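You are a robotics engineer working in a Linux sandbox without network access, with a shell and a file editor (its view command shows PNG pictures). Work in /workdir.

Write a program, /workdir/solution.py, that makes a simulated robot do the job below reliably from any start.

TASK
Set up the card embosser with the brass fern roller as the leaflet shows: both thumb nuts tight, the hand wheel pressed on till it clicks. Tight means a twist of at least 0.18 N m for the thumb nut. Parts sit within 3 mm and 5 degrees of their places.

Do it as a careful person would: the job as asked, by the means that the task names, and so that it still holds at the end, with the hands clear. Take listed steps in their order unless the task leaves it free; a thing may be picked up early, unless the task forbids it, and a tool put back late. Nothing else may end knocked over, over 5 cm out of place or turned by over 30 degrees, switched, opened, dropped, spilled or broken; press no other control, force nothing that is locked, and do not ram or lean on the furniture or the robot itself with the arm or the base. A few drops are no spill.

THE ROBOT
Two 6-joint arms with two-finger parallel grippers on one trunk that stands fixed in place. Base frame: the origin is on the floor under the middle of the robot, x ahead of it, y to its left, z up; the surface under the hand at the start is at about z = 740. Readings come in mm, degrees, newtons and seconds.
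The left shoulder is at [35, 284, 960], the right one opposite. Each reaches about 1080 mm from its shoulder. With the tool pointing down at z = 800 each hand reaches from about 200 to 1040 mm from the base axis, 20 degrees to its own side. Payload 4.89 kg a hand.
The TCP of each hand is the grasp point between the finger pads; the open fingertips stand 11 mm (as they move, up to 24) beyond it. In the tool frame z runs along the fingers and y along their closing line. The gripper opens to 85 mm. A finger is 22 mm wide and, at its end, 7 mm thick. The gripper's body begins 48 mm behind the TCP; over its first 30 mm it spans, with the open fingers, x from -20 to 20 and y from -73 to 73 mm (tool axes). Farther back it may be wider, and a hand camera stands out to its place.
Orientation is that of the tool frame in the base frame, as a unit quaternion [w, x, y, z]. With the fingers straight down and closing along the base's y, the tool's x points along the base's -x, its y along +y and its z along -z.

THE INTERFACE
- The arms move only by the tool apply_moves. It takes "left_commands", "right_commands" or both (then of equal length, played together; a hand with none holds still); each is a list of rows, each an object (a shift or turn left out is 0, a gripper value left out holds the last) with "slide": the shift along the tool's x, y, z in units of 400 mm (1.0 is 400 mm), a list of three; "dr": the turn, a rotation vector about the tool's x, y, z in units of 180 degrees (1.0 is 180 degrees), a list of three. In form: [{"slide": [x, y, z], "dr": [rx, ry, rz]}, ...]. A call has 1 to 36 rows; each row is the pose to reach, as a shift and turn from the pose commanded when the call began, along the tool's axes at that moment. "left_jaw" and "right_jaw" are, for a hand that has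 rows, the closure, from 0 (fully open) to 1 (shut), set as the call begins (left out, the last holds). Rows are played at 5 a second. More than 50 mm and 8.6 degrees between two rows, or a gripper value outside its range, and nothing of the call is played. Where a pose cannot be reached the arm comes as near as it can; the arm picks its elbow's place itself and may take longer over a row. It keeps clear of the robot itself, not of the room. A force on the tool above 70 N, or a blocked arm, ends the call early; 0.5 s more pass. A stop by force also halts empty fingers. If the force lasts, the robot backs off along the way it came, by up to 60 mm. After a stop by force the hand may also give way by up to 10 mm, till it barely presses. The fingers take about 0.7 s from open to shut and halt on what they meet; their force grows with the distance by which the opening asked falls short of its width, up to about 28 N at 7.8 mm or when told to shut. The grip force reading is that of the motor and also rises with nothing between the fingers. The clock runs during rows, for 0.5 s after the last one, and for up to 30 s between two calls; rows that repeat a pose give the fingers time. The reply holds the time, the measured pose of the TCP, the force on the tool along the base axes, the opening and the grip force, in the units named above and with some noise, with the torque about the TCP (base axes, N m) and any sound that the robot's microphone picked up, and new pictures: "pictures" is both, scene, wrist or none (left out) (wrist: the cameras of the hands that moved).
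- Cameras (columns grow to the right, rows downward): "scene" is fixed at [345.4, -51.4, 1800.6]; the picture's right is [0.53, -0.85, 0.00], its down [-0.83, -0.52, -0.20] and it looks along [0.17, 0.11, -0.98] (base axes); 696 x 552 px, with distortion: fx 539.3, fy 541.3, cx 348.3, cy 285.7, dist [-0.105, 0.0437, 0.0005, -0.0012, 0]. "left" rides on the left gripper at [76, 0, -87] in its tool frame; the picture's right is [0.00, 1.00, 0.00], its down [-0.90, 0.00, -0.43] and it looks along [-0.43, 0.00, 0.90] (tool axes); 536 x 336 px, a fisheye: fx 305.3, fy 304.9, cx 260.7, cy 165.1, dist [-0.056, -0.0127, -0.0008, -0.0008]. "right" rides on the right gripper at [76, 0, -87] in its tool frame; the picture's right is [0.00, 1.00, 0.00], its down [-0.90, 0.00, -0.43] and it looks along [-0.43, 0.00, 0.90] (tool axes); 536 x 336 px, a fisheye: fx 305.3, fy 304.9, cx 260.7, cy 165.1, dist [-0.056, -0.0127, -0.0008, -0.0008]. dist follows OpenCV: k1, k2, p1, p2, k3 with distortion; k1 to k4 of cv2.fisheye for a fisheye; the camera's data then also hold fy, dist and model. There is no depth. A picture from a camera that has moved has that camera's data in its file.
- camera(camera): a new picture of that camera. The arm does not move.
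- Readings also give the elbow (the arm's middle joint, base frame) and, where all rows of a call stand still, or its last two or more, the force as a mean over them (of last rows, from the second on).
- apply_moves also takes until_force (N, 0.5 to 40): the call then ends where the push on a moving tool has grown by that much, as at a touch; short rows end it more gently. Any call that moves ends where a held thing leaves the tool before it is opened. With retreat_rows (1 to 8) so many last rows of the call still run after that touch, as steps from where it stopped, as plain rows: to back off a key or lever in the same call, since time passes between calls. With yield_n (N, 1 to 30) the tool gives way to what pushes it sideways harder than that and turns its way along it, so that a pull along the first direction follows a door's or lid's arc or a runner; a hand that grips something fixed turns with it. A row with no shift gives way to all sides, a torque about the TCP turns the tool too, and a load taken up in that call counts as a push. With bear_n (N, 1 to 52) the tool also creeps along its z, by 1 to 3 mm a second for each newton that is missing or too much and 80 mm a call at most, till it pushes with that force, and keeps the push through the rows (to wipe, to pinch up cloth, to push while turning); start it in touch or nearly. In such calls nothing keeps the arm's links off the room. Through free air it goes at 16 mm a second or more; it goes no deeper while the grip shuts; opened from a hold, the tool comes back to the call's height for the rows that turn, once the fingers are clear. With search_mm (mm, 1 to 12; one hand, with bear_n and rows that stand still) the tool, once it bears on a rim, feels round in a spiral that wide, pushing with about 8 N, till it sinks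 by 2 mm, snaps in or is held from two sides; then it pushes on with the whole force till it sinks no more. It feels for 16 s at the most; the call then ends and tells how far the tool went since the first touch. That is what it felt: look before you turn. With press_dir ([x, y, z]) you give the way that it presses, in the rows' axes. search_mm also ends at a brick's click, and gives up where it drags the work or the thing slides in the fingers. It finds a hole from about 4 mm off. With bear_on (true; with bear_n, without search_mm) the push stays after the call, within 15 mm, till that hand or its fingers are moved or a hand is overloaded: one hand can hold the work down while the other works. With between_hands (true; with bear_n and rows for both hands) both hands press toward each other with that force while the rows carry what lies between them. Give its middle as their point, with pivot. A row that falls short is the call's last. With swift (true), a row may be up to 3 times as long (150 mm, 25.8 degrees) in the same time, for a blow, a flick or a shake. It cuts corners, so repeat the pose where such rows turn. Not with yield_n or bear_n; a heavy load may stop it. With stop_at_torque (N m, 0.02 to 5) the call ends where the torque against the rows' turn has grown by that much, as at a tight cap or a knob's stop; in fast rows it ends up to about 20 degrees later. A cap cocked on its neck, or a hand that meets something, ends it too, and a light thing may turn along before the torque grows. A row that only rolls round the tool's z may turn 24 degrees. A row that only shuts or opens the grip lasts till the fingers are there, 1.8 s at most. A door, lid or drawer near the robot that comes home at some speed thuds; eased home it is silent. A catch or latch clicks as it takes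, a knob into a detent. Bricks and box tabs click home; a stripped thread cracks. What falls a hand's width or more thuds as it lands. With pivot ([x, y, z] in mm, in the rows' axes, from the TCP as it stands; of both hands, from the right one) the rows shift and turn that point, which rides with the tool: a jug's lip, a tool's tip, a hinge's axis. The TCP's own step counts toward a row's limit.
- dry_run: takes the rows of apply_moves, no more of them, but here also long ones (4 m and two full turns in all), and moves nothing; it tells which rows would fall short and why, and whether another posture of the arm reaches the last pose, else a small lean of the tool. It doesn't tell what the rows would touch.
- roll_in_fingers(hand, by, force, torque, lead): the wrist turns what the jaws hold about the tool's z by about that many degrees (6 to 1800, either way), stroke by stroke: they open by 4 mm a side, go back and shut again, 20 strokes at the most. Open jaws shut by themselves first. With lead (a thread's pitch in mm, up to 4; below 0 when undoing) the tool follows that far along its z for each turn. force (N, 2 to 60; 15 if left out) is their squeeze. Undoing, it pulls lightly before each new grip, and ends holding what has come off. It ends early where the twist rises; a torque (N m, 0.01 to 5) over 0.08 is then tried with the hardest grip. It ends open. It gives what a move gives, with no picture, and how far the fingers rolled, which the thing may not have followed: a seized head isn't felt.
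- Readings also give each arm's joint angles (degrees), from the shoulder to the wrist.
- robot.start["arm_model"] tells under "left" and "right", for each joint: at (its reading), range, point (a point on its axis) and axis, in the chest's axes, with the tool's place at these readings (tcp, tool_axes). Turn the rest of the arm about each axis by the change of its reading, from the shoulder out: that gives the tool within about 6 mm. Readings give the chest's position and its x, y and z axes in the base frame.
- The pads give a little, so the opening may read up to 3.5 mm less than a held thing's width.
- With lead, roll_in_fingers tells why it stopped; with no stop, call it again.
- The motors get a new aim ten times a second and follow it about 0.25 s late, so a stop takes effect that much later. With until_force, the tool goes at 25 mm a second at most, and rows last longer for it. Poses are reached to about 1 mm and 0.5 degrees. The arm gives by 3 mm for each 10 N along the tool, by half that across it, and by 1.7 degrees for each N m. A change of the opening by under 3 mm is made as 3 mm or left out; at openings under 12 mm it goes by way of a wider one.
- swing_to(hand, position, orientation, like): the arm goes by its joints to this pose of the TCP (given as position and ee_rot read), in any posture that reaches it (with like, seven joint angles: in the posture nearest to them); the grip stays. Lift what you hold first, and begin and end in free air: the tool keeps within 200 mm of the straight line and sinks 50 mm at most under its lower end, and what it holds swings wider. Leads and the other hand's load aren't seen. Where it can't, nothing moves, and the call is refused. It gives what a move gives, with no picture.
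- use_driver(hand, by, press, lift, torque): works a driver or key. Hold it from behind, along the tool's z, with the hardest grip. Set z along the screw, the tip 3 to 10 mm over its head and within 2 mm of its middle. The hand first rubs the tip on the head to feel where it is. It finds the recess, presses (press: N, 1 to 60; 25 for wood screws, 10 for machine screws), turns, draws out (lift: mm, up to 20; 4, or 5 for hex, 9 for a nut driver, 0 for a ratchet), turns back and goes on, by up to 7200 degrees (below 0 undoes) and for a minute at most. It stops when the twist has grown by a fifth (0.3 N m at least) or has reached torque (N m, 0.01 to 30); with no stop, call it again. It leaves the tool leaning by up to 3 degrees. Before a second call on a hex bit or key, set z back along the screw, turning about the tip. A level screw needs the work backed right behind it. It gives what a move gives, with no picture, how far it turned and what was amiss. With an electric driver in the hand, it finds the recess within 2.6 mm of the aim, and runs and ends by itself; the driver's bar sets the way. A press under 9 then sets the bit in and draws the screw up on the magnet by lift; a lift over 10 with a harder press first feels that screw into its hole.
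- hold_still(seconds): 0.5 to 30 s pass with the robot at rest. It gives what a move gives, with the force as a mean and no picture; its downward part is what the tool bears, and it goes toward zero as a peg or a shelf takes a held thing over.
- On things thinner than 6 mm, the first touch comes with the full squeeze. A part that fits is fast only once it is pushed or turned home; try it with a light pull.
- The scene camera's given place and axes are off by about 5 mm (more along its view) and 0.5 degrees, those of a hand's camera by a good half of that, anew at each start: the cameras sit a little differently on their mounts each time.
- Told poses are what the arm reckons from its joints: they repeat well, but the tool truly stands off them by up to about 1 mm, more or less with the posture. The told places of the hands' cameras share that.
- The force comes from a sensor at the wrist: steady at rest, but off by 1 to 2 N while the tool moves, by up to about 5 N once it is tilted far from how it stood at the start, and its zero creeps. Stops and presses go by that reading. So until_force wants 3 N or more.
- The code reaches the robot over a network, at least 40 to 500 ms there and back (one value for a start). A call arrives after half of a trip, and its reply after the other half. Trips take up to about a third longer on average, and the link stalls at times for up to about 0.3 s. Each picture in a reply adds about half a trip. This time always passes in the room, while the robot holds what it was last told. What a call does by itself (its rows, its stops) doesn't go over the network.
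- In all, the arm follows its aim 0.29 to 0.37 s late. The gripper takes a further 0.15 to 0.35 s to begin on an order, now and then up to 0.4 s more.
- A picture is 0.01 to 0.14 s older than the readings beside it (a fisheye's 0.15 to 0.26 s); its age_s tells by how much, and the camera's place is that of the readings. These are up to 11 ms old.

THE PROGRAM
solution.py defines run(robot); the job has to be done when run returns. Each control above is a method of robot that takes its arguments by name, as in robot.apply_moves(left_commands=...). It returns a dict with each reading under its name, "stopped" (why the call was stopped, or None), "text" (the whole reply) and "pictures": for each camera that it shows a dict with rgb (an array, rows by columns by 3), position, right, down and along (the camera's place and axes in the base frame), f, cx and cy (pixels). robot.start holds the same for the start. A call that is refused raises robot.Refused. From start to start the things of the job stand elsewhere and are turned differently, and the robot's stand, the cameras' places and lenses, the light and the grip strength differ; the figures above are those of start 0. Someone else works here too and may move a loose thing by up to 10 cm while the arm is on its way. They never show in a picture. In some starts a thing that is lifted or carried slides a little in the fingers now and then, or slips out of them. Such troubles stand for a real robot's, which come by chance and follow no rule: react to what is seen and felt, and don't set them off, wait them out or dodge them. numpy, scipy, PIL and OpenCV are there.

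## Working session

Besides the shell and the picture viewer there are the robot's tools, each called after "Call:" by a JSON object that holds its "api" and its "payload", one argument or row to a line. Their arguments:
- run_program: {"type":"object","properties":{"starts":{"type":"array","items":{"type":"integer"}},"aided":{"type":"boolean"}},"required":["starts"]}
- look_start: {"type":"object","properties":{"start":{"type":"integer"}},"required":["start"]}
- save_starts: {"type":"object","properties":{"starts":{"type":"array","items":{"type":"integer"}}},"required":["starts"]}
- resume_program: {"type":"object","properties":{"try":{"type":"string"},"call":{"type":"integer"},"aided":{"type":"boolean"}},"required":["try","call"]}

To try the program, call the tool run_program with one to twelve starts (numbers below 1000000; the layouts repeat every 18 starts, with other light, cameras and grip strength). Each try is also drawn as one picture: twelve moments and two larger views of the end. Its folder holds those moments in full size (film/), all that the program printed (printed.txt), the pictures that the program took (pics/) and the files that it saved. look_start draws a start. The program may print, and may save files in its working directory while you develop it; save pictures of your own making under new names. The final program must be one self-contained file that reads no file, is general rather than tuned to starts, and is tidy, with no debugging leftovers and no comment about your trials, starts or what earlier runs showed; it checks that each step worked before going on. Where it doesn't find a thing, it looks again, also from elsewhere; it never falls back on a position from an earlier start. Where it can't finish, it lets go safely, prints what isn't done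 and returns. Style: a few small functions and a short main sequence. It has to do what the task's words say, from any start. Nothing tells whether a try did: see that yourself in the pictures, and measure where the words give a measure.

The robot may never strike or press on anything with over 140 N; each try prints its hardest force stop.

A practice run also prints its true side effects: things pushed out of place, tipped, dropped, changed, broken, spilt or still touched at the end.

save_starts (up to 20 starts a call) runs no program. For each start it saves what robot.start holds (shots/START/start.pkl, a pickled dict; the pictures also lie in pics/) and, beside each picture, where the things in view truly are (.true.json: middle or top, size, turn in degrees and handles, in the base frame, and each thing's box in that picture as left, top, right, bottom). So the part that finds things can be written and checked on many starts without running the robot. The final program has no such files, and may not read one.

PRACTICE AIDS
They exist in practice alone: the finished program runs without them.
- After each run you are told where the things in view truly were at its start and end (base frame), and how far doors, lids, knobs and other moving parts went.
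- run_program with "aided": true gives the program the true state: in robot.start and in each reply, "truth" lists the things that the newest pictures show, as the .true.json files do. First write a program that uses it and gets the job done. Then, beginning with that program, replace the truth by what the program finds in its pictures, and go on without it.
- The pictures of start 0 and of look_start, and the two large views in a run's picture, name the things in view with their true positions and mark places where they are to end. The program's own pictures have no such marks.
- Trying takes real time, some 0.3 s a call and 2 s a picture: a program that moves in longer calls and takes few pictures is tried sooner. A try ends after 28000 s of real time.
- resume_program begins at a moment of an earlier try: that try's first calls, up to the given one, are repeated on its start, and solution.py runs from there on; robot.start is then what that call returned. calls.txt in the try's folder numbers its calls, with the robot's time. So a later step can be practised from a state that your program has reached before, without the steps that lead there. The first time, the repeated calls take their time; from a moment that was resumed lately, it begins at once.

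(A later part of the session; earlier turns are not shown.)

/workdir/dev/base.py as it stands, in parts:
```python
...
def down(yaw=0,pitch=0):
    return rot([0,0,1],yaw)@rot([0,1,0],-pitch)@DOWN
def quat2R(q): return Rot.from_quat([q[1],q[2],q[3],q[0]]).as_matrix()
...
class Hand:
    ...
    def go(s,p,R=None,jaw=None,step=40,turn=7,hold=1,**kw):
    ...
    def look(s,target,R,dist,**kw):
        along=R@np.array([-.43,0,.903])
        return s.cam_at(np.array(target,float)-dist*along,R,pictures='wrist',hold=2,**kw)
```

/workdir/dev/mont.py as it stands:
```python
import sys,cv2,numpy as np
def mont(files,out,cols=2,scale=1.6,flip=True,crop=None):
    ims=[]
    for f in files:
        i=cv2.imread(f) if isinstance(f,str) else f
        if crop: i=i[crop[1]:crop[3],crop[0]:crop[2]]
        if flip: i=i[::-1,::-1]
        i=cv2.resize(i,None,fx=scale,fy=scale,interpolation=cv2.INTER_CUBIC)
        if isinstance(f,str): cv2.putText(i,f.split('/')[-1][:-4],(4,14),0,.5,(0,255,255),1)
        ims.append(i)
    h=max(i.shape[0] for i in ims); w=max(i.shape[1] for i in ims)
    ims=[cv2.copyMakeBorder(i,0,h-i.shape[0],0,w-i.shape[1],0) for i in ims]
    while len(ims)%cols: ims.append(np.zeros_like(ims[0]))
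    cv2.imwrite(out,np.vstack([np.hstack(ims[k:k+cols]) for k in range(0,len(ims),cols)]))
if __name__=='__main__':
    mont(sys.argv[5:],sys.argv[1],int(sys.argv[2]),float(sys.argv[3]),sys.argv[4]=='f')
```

View /workdir/pics/m.png

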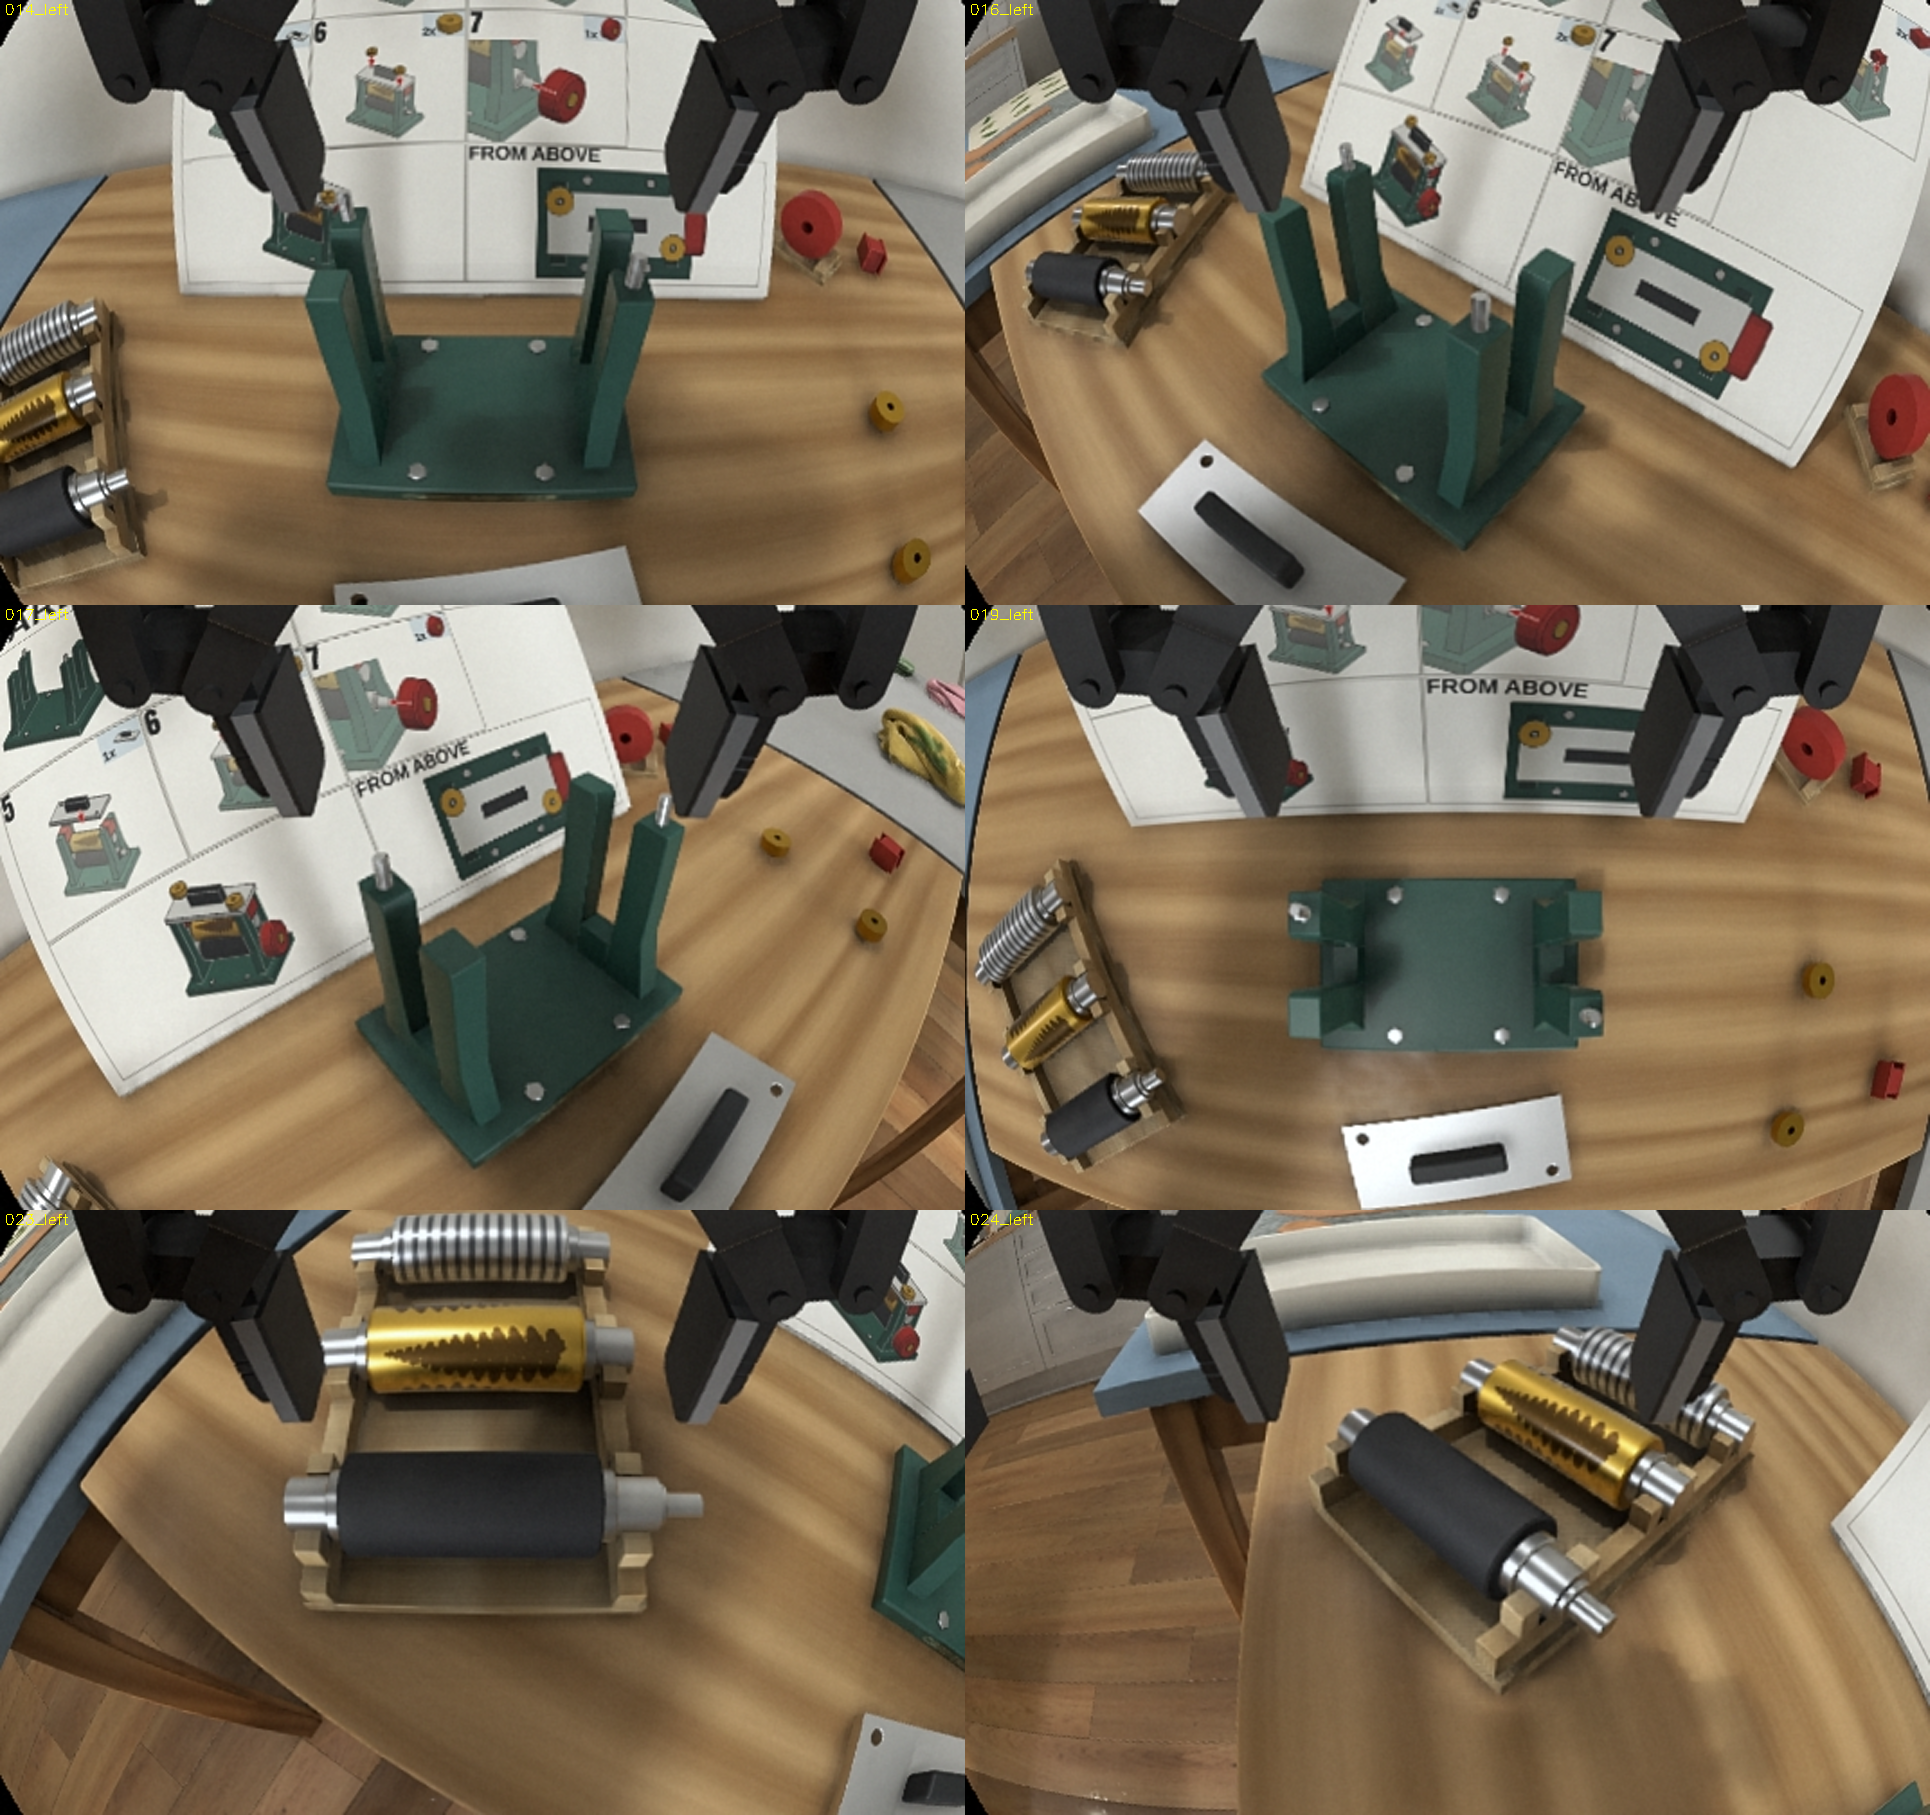

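View /workdir/pics/m2.png

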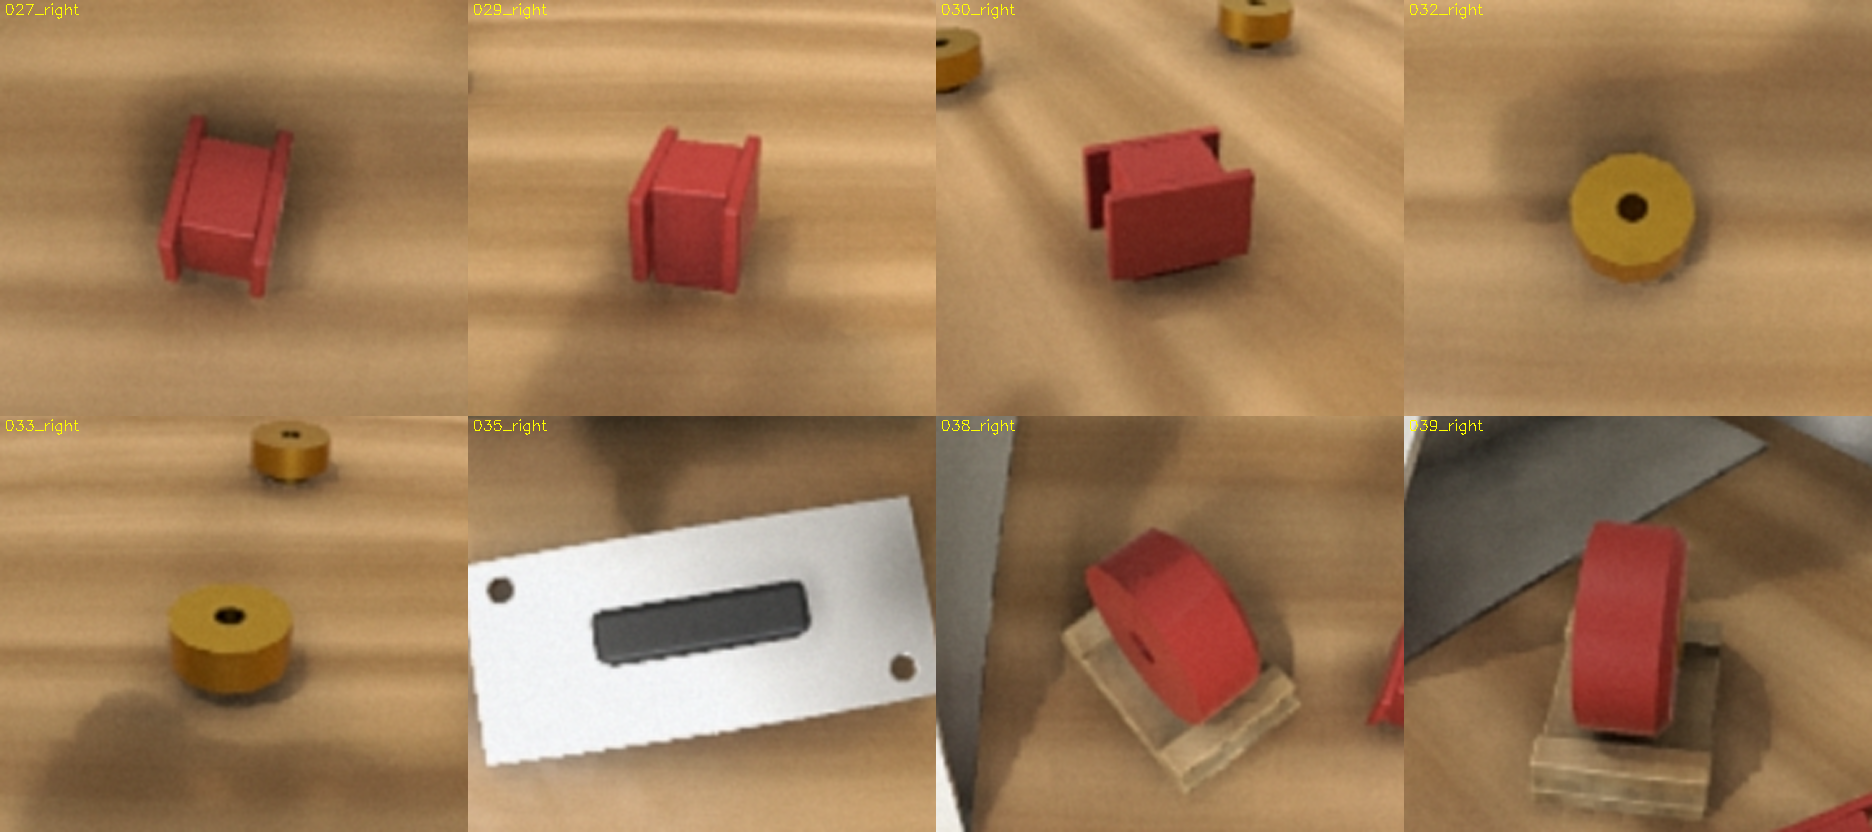

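```bash
cd /workdir; cat > dev/cam.py <<'E'
import json,cv2,numpy as np
def load(path):
    d=json.load(open(path+'.json')); d['rgb']=cv2.imread(path+'.png')[:,:,::-1].copy(); return d
def axes(p):
    A=np.array([p['right'],p['down'],p['along']],float).T
    u,_,v=np.linalg.svd(A); return u@v
def K(p): return np.array([[p['f'],0,p['cx']],[0,p['fy'],p['cy']],[0,0,1.]])
def proj(p,X):
    X=(np.atleast_2d(X)-np.array(p['position']))@axes(p)
    if p['model']=='fisheye':
        r=np.hypot(X[:,0],X[:,1])+1e-9; t=np.arctan2(r,X[:,2]); k=p['dist']
        td=t*(1+k[0]*t**2+k[1]*t**4+k[2]*t**6+k[3]*t**8)
        return np.c_[p['cx']+p['f']*td*X[:,0]/r,p['cy']+p['fy']*td*X[:,1]/r]
    return cv2.projectPoints(X,np.zeros(3),np.zeros(3),K(p),np.array(p['dist'],float))[0][:,0]
def ray(p,uv):
    uv=np.array(uv,float).reshape(-1,1,2)
    if p['model']=='fisheye': n=cv2.fisheye.undistortPoints(uv,K(p),np.array(p['dist'],float))[:,0]
    else: n=cv2.undistortPoints(uv,K(p),np.array(p['dist'],float))[:,0]
    d=np.c_[n,np.ones(len(n))]@axes(p).T
    return d/np.linalg.norm(d,axis=1)[:,None]
def onplane(p,uv,z):
    d=ray(p,uv); c=np.array(p['position']); return c+d*((z-c[2])/d[:,2])[:,None]
def tri(obs):
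    A=np.zeros((3,3)); b=np.zeros(3)
    for p,uv in obs:
        d=ray(p,uv)[0]; M=np.eye(3)-np.outer(d,d); A+=M; b+=M@np.array(p['position'])
    X=np.linalg.solve(A,b)
    return X.round(1),[round(float(np.linalg.norm(proj(p,X)[0]-uv)),1) for p,uv in obs]
E
cd dev; python3 - <<'E'
from cam import *
import pickle
P='/workdir/runs/003_start0/pics/'
V={14:(load(P+'014_left'),0,0),16:(load(P+'016_left'),965,0),17:(load(P+'017_left'),0,605),19:(load(P+'019_left'),965,605)}
def T(name,d):
    print(name,tri([(V[k][0],np.array([535-((x-V[k][1]+.5)/1.8-.5),335-((y-V[k][2]+.5)/1.8-.5)])) for k,(x,y) in d.items()]))
T('stud NR',{14:(638,256),16:(1480,295),17:(664,797),19:(1593,1018)})
T('stud FL',{14:(343,193),16:(1344,145),17:(379,856),19:(1297,911)})
T('bolt FR',{14:(537,346),17:(517,934),19:(1501,894)})
T('bolt FL',{14:(430,345),16:(1424,320),19:(1395,894)})
T('bolt NR',{14:(544,471),17:(622,1021),19:(1501,1036),16:(1405,472)})
T('bolt NL',{14:(417,471),17:(535,1091),19:(1395,1036),16:(1321,405)})
T('base NL',{14:(328,487),17:(475,1158),19:(1320,1048),16:(1262,373)})
T('base NR',{14:(637,488),17:(682,988),19:(1578,1049),16:(1466,540)})
T('post NL outer near',{14:(305,301),17:(446,978),19:(1289,1036),16:(1259,212)})
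T('post NL inner near',{14:(337,300),17:(476,958),19:(1317,1037),16:(1277,222)})
T('post FR outer far',{14:(629,210),17:(590,772),19:(1601,892),16:(1573,260)})
T('post FR inner far',{14:(599,210),17:(573,781),19:(1575,891),16:(1547,248)})
T('post FR outer near',{14:(632,234),17:(615,789),19:(1603,934),16:(1552,284)})
T('leaf BL',{14:(181,294),17:(122,1096),19:(1132,825)})
T('leaf BR',{14:(769,297),16:(1793,466),19:(1745,822)})
for s in range(18):
    st=pickle.load(open(f'/workdir/shots/{s}/start.pkl','rb'))
    out=[]
    for c,p in st['pictures'].items():
        h=cv2.cvtColor(cv2.GaussianBlur(p['rgb'],(0,0),1),cv2.COLOR_RGB2HSV)
        m=((h[...,0]>55)&(h[...,0]<98)&(h[...,1]>70)&(h[...,2]>20)&(h[...,2]<150)).astype(np.uint8)
        n,l,stt,ce=cv2.connectedComponentsWithStats(m)
        k=1+np.argmax(stt[1:,4]) if n>1 else 0
        out.append((c[0],onplane(p,ce[k],770)[0,:2].round().tolist(),int(stt[k,4])))
    print(s,out,st['left_position'],st['right_position'],st['pictures']['left']['f'],st['pictures']['left']['rgb'].shape)
E
```

```text
stud NR (array([667.2,  22.5, 869.4]), [0.9, 1.2, 0.8, 1.5])
stud FL (array([705.6, 129. , 869.7]), [0.7, 1.5, 0.4, 2.3])
bolt FR (array([726.1,  46. , 756.8]), [0.3, 0.6, 0.6])
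bolt FL (array([725.9, 105.4, 757.3]), [0.7, 1.0, 0.8])
bolt NR (array([646.9,  46.6, 758.9]), [0.3, 1.4, 0.9, 0.1])
bolt NL (array([646.8, 105. , 758.2]), [0.1, 1.0, 0.9, 0.5])
base NL (array([638.1, 147.4, 756.6]), [1.8, 1.9, 1.9, 0.4])
base NR (array([638.3,   3.5, 756.6]), [1.1, 0.4, 0.6, 1.6])
post NL outer near (array([659.1, 136. , 855.7]), [0.5, 0.4, 0.7, 0.7])
post NL inner near (array([659.8, 124.1, 855.3]), [0.2, 0.4, 0.4, 0.6])
post FR outer far (array([713.2,  15.3, 857. ]), [1.8, 1.3, 2.2, 2.0])
post FR inner far (array([713.6,  26.7, 856.2]), [0.8, 1.7, 2.5, 2.1])
post FR outer near (array([697.9,  15.4, 855.7]), [0.6, 1.7, 1.3, 1.7])
leaf BL (array([777.4, 293.1, 747.7]), [0.8, 1.2, 0.7])
leaf BR (array([ 774.6, -117.6,  749.9]), [1.2, 1.4, 0.9])
0 [('s', [677.0, 114.0], 387), ('r', [671.0, 78.0], 1944), ('l', [679.0, 79.0], 3638)] [523.8, 198.6, 1076.5] [517.9, -213.6, 1115.1] 305.3 (336, 536, 3)
1 [('s', [723.0, 71.0], 1809), ('r', [728.0, 69.0], 1919), ('l', [721.0, 73.0], 3011)] [528.5, 188.0, 1121.8] [639.8, -283.6, 1036.6] 305.3 (336, 536, 3)
2 [('s', [795.0, -463.0], 988), ('r', [773.0, 90.0], 1650), ('l', [778.0, 15.0], 530)] [527.6, 187.4, 1136.2] [576.2, -191.1, 1063.3] 305.3 (336, 536, 3)
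3 [('s', [827.0, 124.0], 3943), ('r', [808.0, 148.0], 1085), ('l', [825.0, 168.0], 1340)] [549.3, 324.7, 1082.5] [534.7, -168.5, 1064.7] 305.3 (336, 536, 3)
4 [('s', [776.0, -46.0], 1492), ('r', [771.0, -34.0], 1944), ('l', [768.0, -17.0], 2321)] [550.7, 104.5, 1088.8] [641.8, -406.2, 1044.3] 305.3 (336, 536, 3)
5 [('s', [824.0, -80.0], 2964), ('r', [816.0, -58.0], 1169), ('l', [817.0, -41.0], 1498)] [554.6, 82.7, 1073.9] [533.1, -408.0, 1120.7] 305.3 (336, 536, 3)
6 [('s', [717.0, -578.0], 3624), ('r', [815.0, 121.0], 2040), ('l', [821.0, 126.0], 2109)] [525.2, 195.8, 1113.7] [591.8, -182.5, 1072.7] 305.3 (336, 536, 3)
7 [('s', [682.0, -24.0], 916), ('r', [677.0, -28.0], 2552), ('l', [667.0, -50.0], 1513)] [471.0, 50.3, 1129.4] [510.3, -376.4, 1049.9] 305.3 (336, 536, 3)
8 [('s', [771.0, -4.0], 909), ('r', [775.0, -28.0], 1695), ('l', [770.0, -22.0], 2509)] [598.4, 214.1, 1128.8] [677.9, -396.8, 1075.2] 305.3 (336, 536, 3)
9 [('s', [681.0, -75.0], 3088), ('r', [676.0, -67.0], 1991), ('l', [671.0, -81.0], 3240)] [548.8, 116.0, 1122.9] [459.1, -386.0, 1057.4] 305.3 (336, 536, 3)
10 [('s', [684.0, 125.0], 1003), ('r', [670.0, 176.0], 639), ('l', [668.0, 128.0], 2367)] [476.9, 395.3, 1134.1] [473.3, -35.4, 1135.6] 305.3 (336, 536, 3)
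11 [('s', [825.0, -23.0], 2130), ('r', [814.0, -24.0], 1811), ('l', [822.0, -19.0], 2643)] [680.5, 298.7, 1053.0] [584.7, -351.3, 1127.3] 305.3 (336, 536, 3)
12 [('s', [695.0, -31.0], 505), ('r', [677.0, 22.0], 2548), ('l', [672.0, 23.0], 3528)] [543.0, 139.5, 1142.6] [561.1, -273.1, 1120.5] 305.3 (336, 536, 3)
13 [('s', [721.0, 55.0], 2336), ('r', [717.0, 34.0], 1602), ('l', [722.0, 19.0], 4649)] [662.3, 190.0, 1049.1] [498.0, -257.3, 1091.1] 305.3 (336, 536, 3)
14 [('s', [718.0, 24.0], 160), ('r', [725.0, -17.0], 1236), ('l', [716.0, -79.0], 529)] [541.4, 145.9, 1069.9] [490.2, -338.7, 1067.0] 305.3 (336, 536, 3)
15 [('s', [253.0, -1042.0], 770), ('r', [820.0, 81.0], 2177), ('l', [817.0, 128.0], 761)] [561.0, 296.2, 1103.8] [634.0, -172.7, 1075.4] 305.3 (336, 536, 3)
16 [('s', [812.0, -27.0], 81), ('r', [815.0, 42.0], 820), ('l', [808.0, 75.0], 458)] [526.1, 193.6, 1100.0] [641.2, -358.4, 1104.7] 305.3 (336, 536, 3)
17 [('s', [834.0, -568.0], 3020), ('r', [668.0, 81.0], 2086), ('l', [668.0, 72.0], 2392)] [522.5, 203.0, 1128.4] [521.8, -204.9, 1124.2] 305.3 (336, 536, 3)
```

```bash
cd /workdir; cat dev/base.py - > solution.py <<'E'
def run(robot):
    L=Hand(robot,'left'); R=Hand(robot,'right')
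    F=np.array([686,76,815.])
    R.go([520,-450,1100],down())
    for yaw,pitch,d in ((0,0,230),(0,-25,220),(0,25,230),(0,45,230),(-45,10,230),(-90,-25,220),(-90,0,230),(-90,25,230),(-90,50,240),(-45,45,240),(45,0,230),(90,0,230),(90,-25,220)):
        L.look(F,down(yaw,pitch),d)
    L.go([600,300,1000],down())
    for yaw,pitch,d in ((31,-25,190),(31,10,190),(-20,10,190),(-59,-10,200),(-59,30,200),(70,10,200),(121,0,200)):
        L.look([600,330,772],down(yaw,pitch),d)
    L.go([560,330,1050],down(0))
    for yaw,pitch,d in ((0,0,230),(0,-25,220),(45,10,230),(90,-25,220),(90,0,230),(90,25,230),(90,50,240),(45,45,240),(-45,0,230),(-90,0,230)):
        R.look(F,down(yaw,pitch),d)
    R.go([560,-50,950],down(0))
    for yaw,pitch,d in ((9,-25,200),(50,15,200),(99,10,200),(9,30,200)):
        R.look([568,70,750],down(yaw,pitch),d)
    for yaw,pitch,d in ((0,-25,165),(0,25,165),(60,40,175)):
        R.look([562,-161,748],down(yaw,pitch),d)
    for yaw,pitch,d in ((-11,-25,165),(-11,40,175),(35,15,165),(79,40,175),(79,0,165)):
        R.look([580,-271,752],down(yaw,pitch),d)
    R.go([700,-250,950],down(0))
    for yaw,pitch,d in ((38,-25,190),(38,20,190),(-10,25,200),(80,25,190),(128,25,190)):
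        R.look([833,-182,772],down(yaw,pitch),d)
    R.go([600,-200,1000],down(0))
    for j in (0,.3,.5,.7,1):
        rep=R.go(R.p,jaw=j,hold=6,pictures='wrist'); print(j,rep['right_gripper_width'])
    R.go([600,-200,1000],down(0),jaw=.5)
    L.look([600,-200,1070],down(-90,55),330)
    R.go([600,-200,1000],down(90)); print(robot.camera(camera='left')['text'])
    R.go([600,-200,1000],down(90),jaw=0,hold=5); robot.camera(camera='left')
E
```

```text
(no output)
```

Call:
{"api": "run_program", "payload": {
  "starts": [0]
}}

```text
start 0: the program ran to its end; ended at 180 s after 64 calls; force stops 0; side effects: none; picture: runs/004_start0/film.png
truly, at the start (base frame, mm): rubber roller middle [578.0, 313.0, 772.0], turned 31.0 degrees; fern roller middle [635.0, 357.0, 772.0], turned 31.0 degrees; pressure block middle [580.0, -271.0, 752.0], turned -101.0 degrees; pressure block middle [823.0, -256.0, 752.0], turned 67.0 degrees; bridge plate middle [568.0, 70.0, 755.0], turned 99.0 degrees; thumb nut middle [667.0, -181.0, 747.0], turned 134.0 degrees; thumb nut middle [562.0, -161.0, 747.0], turned 81.0 degrees; hand wheel middle [833.0, -182.0, 772.0], turned -142.0 degrees; roller cradle middle [636.0, 357.0, 757.0], turned -59.0 degrees; ribbed roller middle [697.0, 394.0, 772.0], turned 31.0 degrees; embosser leaflet middle [873.0, 87.0, 873.0], turned -90.0 degrees
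truly, at the end (base frame, mm): rubber roller middle [578.0, 313.0, 772.0], turned 31.0 degrees; fern roller middle [635.0, 357.0, 772.0], turned 31.0 degrees; pressure block middle [580.0, -271.0, 752.0], turned -101.0 degrees; pressure block middle [823.0, -256.0, 752.0], turned 67.0 degrees; bridge plate middle [568.0, 70.0, 755.0], turned 99.0 degrees; thumb nut middle [667.0, -181.0, 747.0], turned 134.0 degrees; thumb nut middle [562.0, -161.0, 747.0], turned 81.0 degrees; hand wheel middle [833.0, -182.0, 772.0], turned -142.0 degrees; chock block middle [832.0, -184.0, 746.0], turned -52.0 degrees; embosser leaflet middle [882.0, 100.0, 873.0], turned -88.0 degrees
0 85.2
0.3 59.1
0.5 42.4
0.7 25.2
1 0.0
taken
```

```bash
cd /workdir; ls runs/004_start0/pics/*.png | xargs -n1 basename | tr '\n' ' '; P=runs/004_start0/pics; F=($(ls $P/*_left.png)); python3 dev/mont.py pics/m.png 3 1.2 f ${F[@]: -3} ${F[4]} ${F[9]} ${F[7]}
```

```text
000_left.png 000_right.png 000_scene.png 002_left.png 003_left.png 005_left.png 006_left.png 007_left.png 009_left.png 010_left.png 012_left.png 013_left.png 014_left.png 016_left.png 017_left.png 019_left.png 022_left.png 023_left.png 024_left.png 026_left.png 027_left.png 029_left.png 031_left.png 034_right.png 035_right.png 037_right.png 038_right.png 040_right.png 041_right.png 042_right.png 044_right.png 045_right.png 047_right.png 050_right.png 051_right.png 053_right.png 054_right.png 056_right.png 057_right.png 059_right.png 060_right.png 062_right.png 063_right.png 064_right.png 066_right.png 068_right.png 070_right.png 071_right.png 072_right.png 074_right.png 076_right.png 078_right.png 079_right.png 080_right.png 081_right.png 084_left.png 087_left.png 089_left.png 
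```

View /workdir/pics/m.png

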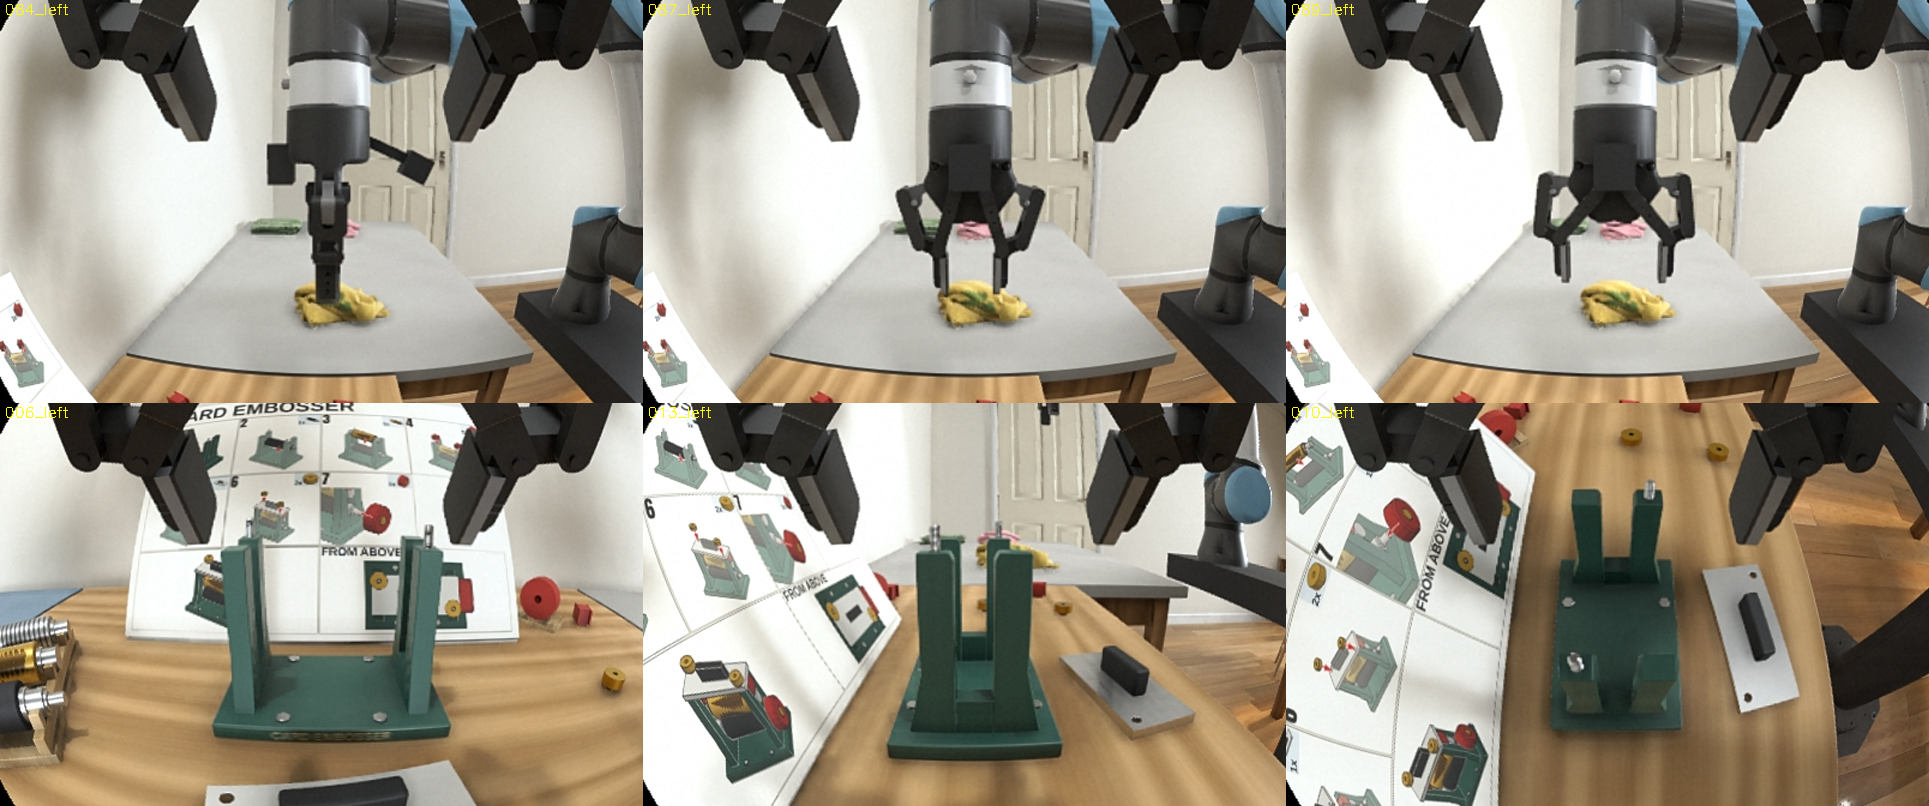

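```bash
cd /workdir/dev; cat > ortho.py <<'E'
from cam import *
def ortho(p,origin,u,v,ur,vr,s=6,grid=10,name=''):
    """resample picture on plane origin + a*u + b*v ; b grows upward"""
    a=np.arange(ur[0],ur[1],1/s); b=np.arange(vr[1],vr[0],-1/s)
    A,B=np.meshgrid(a,b)
    X=np.array(origin,float)+A.reshape(-1,1)*np.array(u,float)+B.reshape(-1,1)*np.array(v,float)
    uv=proj(p,X).astype(np.float32).reshape(*A.shape,2)
    im=cv2.remap(p['rgb'],uv[...,0],uv[...,1],cv2.INTER_CUBIC)[:,:,::-1].copy()
    im=(255*(im/255.)**.7).astype(np.uint8)
    if grid:
        o=im.copy()
        for g in range(int(np.ceil(ur[0]/grid))*grid,int(ur[1]),grid):
            x=int(round((g-ur[0])*s)); cv2.line(o,(x,0),(x,o.shape[0]),(255,0,255),1); cv2.putText(im,str(g),(x+2,o.shape[0]-4),0,.4,(255,0,0),1);cv2.putText(o,str(g),(x+2,o.shape[0]-4),0,.4,(255,0,0),1)
        for g in range(int(np.ceil(vr[0]/grid))*grid,int(vr[1]),grid):
            y=int(round((vr[1]-g)*s)); cv2.line(o,(0,y),(o.shape[1],y),(255,0,255),1); cv2.putText(im,str(g),(2,y-2),0,.4,(255,0,0),1);cv2.putText(o,str(g),(2,y-2),0,.4,(255,0,0),1)
        im=cv2.addWeighted(im,.75,o,.25,0)
    return im
E
python3 - <<'E'
from ortho import *
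from mont import mont
P='/workdir/runs/004_start0/pics/'
ims=[ortho(load(P+k),[600,-200,1000],[-1,0,0],[0,0,1],(-110,110),(-40,200),2.4,20) for k in ('084_left','087_left','089_left')]
mont(ims,'../pics/m.png',3,1,False)
ims=[ortho(load(P+'013_left'),[686,136,740],[-1,0,0],[0,0,1],(-55,55),(-5,140),5.5),ortho(load(P+'006_left'),[659,76,740],[0,-1,0],[0,0,1],(-80,80),(-5,140),5.5),
ortho(load(P+'009_left'),[686,76,856],[-1,0,0],[0,-1,0],(-35,35),(-72,73),5.5)]
cv2.imwrite('../pics/m2.png',np.hstack(ims))
E
```

```text
(no output)
```

View /workdir/pics/m.png

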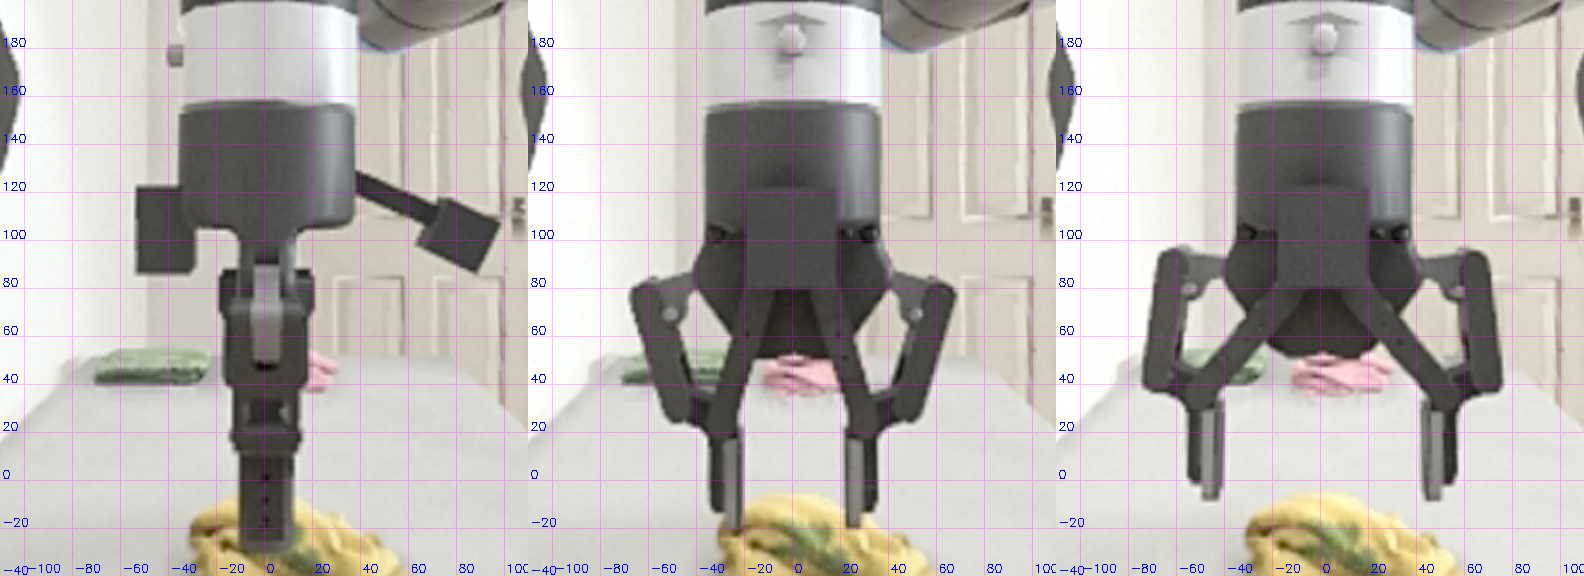

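View /workdir/pics/m2.png

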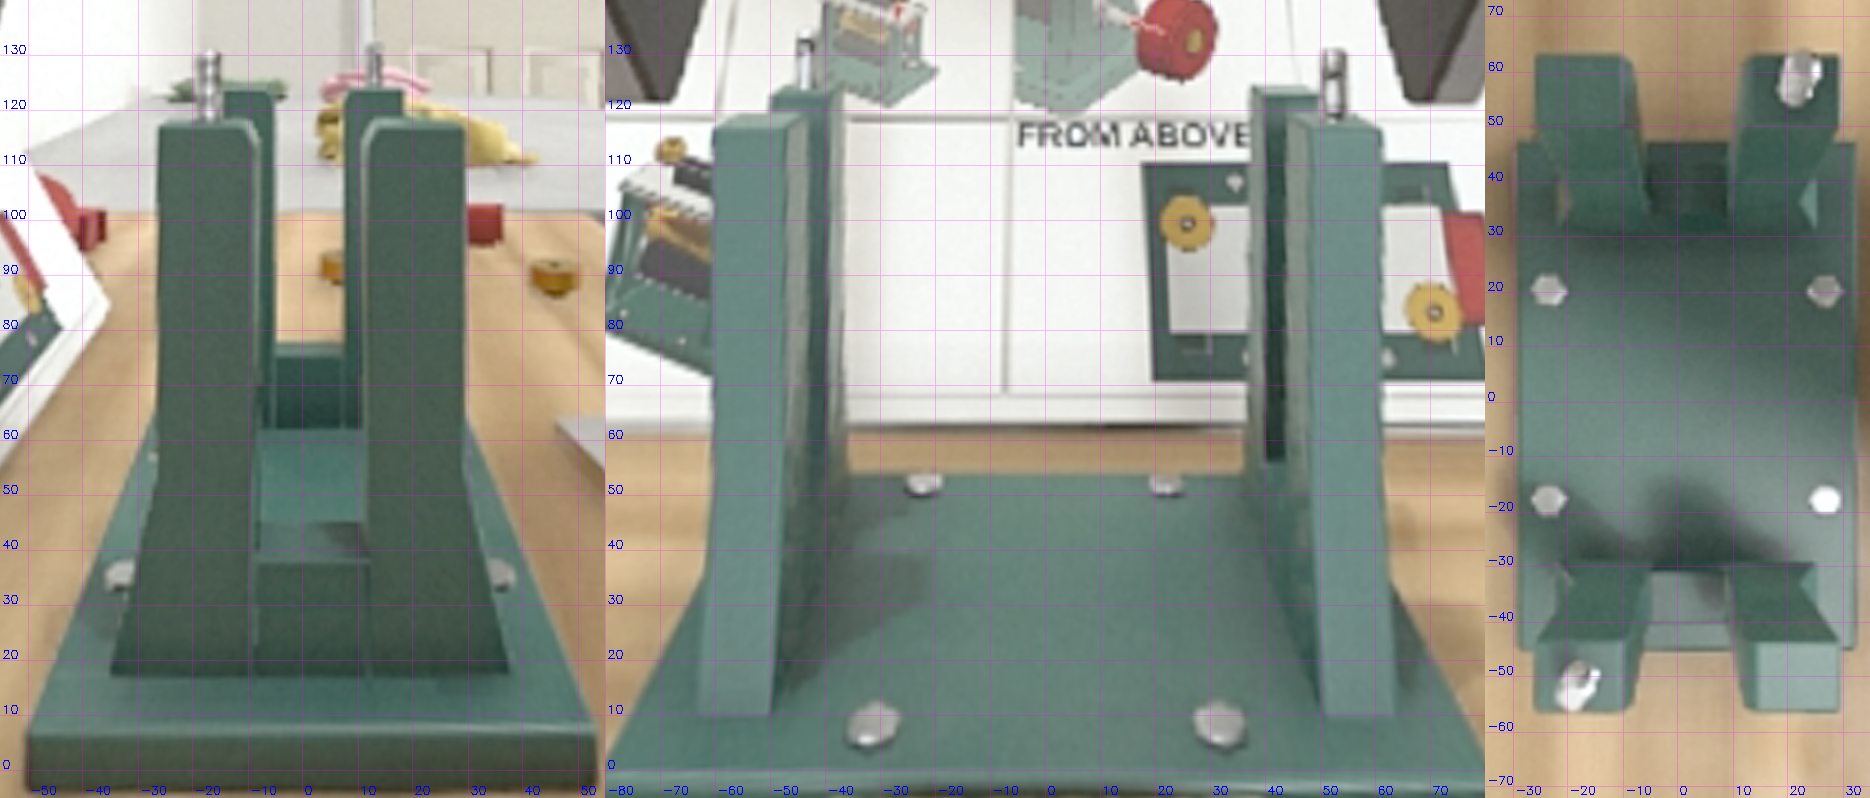

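```bash
cd /workdir/dev; python3 - <<'E'
import pickle,numpy as np,cv2,json
from cam import *
from base import quat2R
from scipy.spatial.transform import Rotation as Rot
np.set_printoptions(precision=2,suppress=True,linewidth=200)
def chroma(px):
    px=np.log(px.astype(float)+6); return np.array([px[...,0]-px[...,1],px[...,2]-px[...,1],px.mean(-1)])
for s in range(18):
    st=pickle.load(open(f'/workdir/shots/{s}/start.pkl','rb'))
    line=f'{s} '
    for side in('left','right'):
        p=st['pictures'][side]; R=quat2R(st[side+'_ee_rot'])
        t=R.T@(p['position']-st[side+'_position'])
        e=(R.T@axes(p))[:,2]
        T=json.load(open(f'/workdir/shots/{s}/pics/000_{side}.true.json'))['things']
        c=chroma(p['rgb'])
        uv=proj(p,[[x,y,740] for x in range(720,860,10) for y in range(-380,380,10)]).round().astype(int)
        uv=uv[(uv[:,0]>0)&(uv[:,0]<536)&(uv[:,1]>0)&(uv[:,1]<200)]
        w=c[:,uv[:,1],uv[:,0]]; w=w[:,w[0]-w[1]>.35]
        line+=f' | {t} wood {np.median(w,1)} fing {np.median(c[:,290:330,60:110].reshape(3,-1),1)}'
    print(line)
E
```

```text
0  | [ 77.2   0.9 -86.8] wood [ 0.22 -0.4   4.88] fing [0.   0.   3.73] | [ 75.7   0.2 -87.7] wood [ 0.24 -0.39  4.8 ] fing [ 0.04 -0.05  3.74]
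1  | [ 77.2   0.3 -87.2] wood [ 0.23 -0.38  4.92] fing [0.   0.   3.65] | [ 76.1    0.18 -87.6 ] wood [ 0.23 -0.37  4.93] fing [ 0.   -0.03  3.56]
2  | [ 77.08   0.75 -86.85] wood [ 0.26 -0.46  4.76] fing [ 0.01 -0.09  4.25] | [ 75.9   -0.27 -87.5 ] wood [ 0.25 -0.45  4.78] fing [ 0.02 -0.1   3.9 ]
3  | [ 77.    0.9 -86.8] wood [ 0.17 -0.35  4.93] fing [-0.12  0.11  4.08] | [ 76.3  -0.3 -88.2] wood [ 0.23 -0.37  5.07] fing [-0.05  0.06  3.57]
4  | [ 76.6  -1.2 -86.9] wood [ 0.26 -0.43  4.8 ] fing [ 0.04 -0.06  3.43] | [ 76.6    0.42 -88.  ] wood [ 0.22 -0.38  4.89] fing [0.   0.   3.51]
5  | [ 76.01   1.47 -87.2 ] wood [ 0.23 -0.39  5.  ] fing [ 0.   -0.04  3.31] | [ 76.22  -0.58 -88.25] wood [ 0.2  -0.36  4.71] fing [-0.06  0.04  3.53]
6  | [ 76.7  -0.9 -86.8] wood [ 0.22 -0.41  4.94] fing [ 0.   -0.04  3.99] | [ 76.38   0.3  -87.75] wood [ 0.19 -0.39  5.  ] fing [-0.02 -0.04  3.88]
7  | [ 76.2   -0.72 -87.1 ] wood [nan nan nan] fing [-0.02  0.03  4.13] | [ 76.32   0.28 -87.75] wood [nan nan nan] fing [-0.07  0.05  4.28]
8  | [ 77.7  -0.7 -86.6] wood [ 0.27 -0.42  4.88] fing [0.   0.   3.77] | [ 76.3    0.32 -88.  ] wood [ 0.24 -0.38  4.87] fing [-0.04  0.06  3.86]
9  | [ 76.1   0.8 -86.9] wood [ 0.22 -0.36  5.13] fing [ 0.   -0.02  3.73] | [ 76.33  -0.3  -87.75] wood [nan nan nan] fing [-0.04  0.    3.86]
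10  | [ 75.2   -0.45 -86.6 ] wood [ 0.29 -0.44  4.73] fing [ 0.   -0.04  3.64] | [ 76.6    0.02 -87.9 ] wood [nan nan nan] fing [-0.03  0.01  4.21]
11  | [ 77.    1.1 -87.1] wood [ 0.26 -0.45  4.73] fing [ 0.02 -0.07  4.02] | [ 75.8   0.  -87.8] wood [ 0.19 -0.4   4.79] fing [-0.04 -0.06  3.39]
12  | [ 77.6   -0.06 -86.8 ] wood [ 0.23 -0.39  4.58] fing [-0.04 -0.03  3.21] | [ 75.92   0.45 -87.95] wood [ 0.24 -0.38  4.69] fing [0.   0.   3.84]
13  | [ 76.4  -0.8 -86.9] wood [ 0.27 -0.44  4.75] fing [ 0.02 -0.04  3.83] | [ 76.42   0.28 -87.85] wood [ 0.27 -0.73  4.47] fing [ 0.   -0.07  3.65]
14  | [ 77.3  -0.4 -87.1] wood [ 0.21 -0.4   5.26] fing [ 0.09 -0.09  4.14] | [ 76.1    0.33 -87.7 ] wood [nan nan nan] fing [ 0.03 -0.06  4.17]
15  | [ 75.83   1.32 -87.15] wood [ 0.24 -0.45  4.9 ] fing [ 0.04 -0.08  3.9 ] | [ 76.2  -0.4 -87.7] wood [ 0.22 -0.4   4.99] fing [ 0.02 -0.05  3.73]
16  | [ 76.3    0.95 -86.9 ] wood [ 0.26 -0.41  4.98] fing [ 0.04 -0.05  4.13] | [ 76.23  -0.22 -87.65] wood [ 0.28 -0.41  5.  ] fing [ 0.08 -0.05  4.25]
17  | [ 76.47   0.8  -86.75] wood [ 0.24 -0.38  4.76] fing [-0.03 -0.01  4.29] | [ 76.42  -0.02 -87.85] wood [ 0.22 -0.36  4.98] fing [-0.02 -0.02  4.17]
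numpy/_core/fromnumeric.py:3860: RuntimeWarning: Mean of empty slice.
  return _methods._mean(a, axis=axis, dtype=dtype,
numpy/_core/_methods.py:136: RuntimeWarning: invalid value encountered in divide
  ret = um.true_divide(
```

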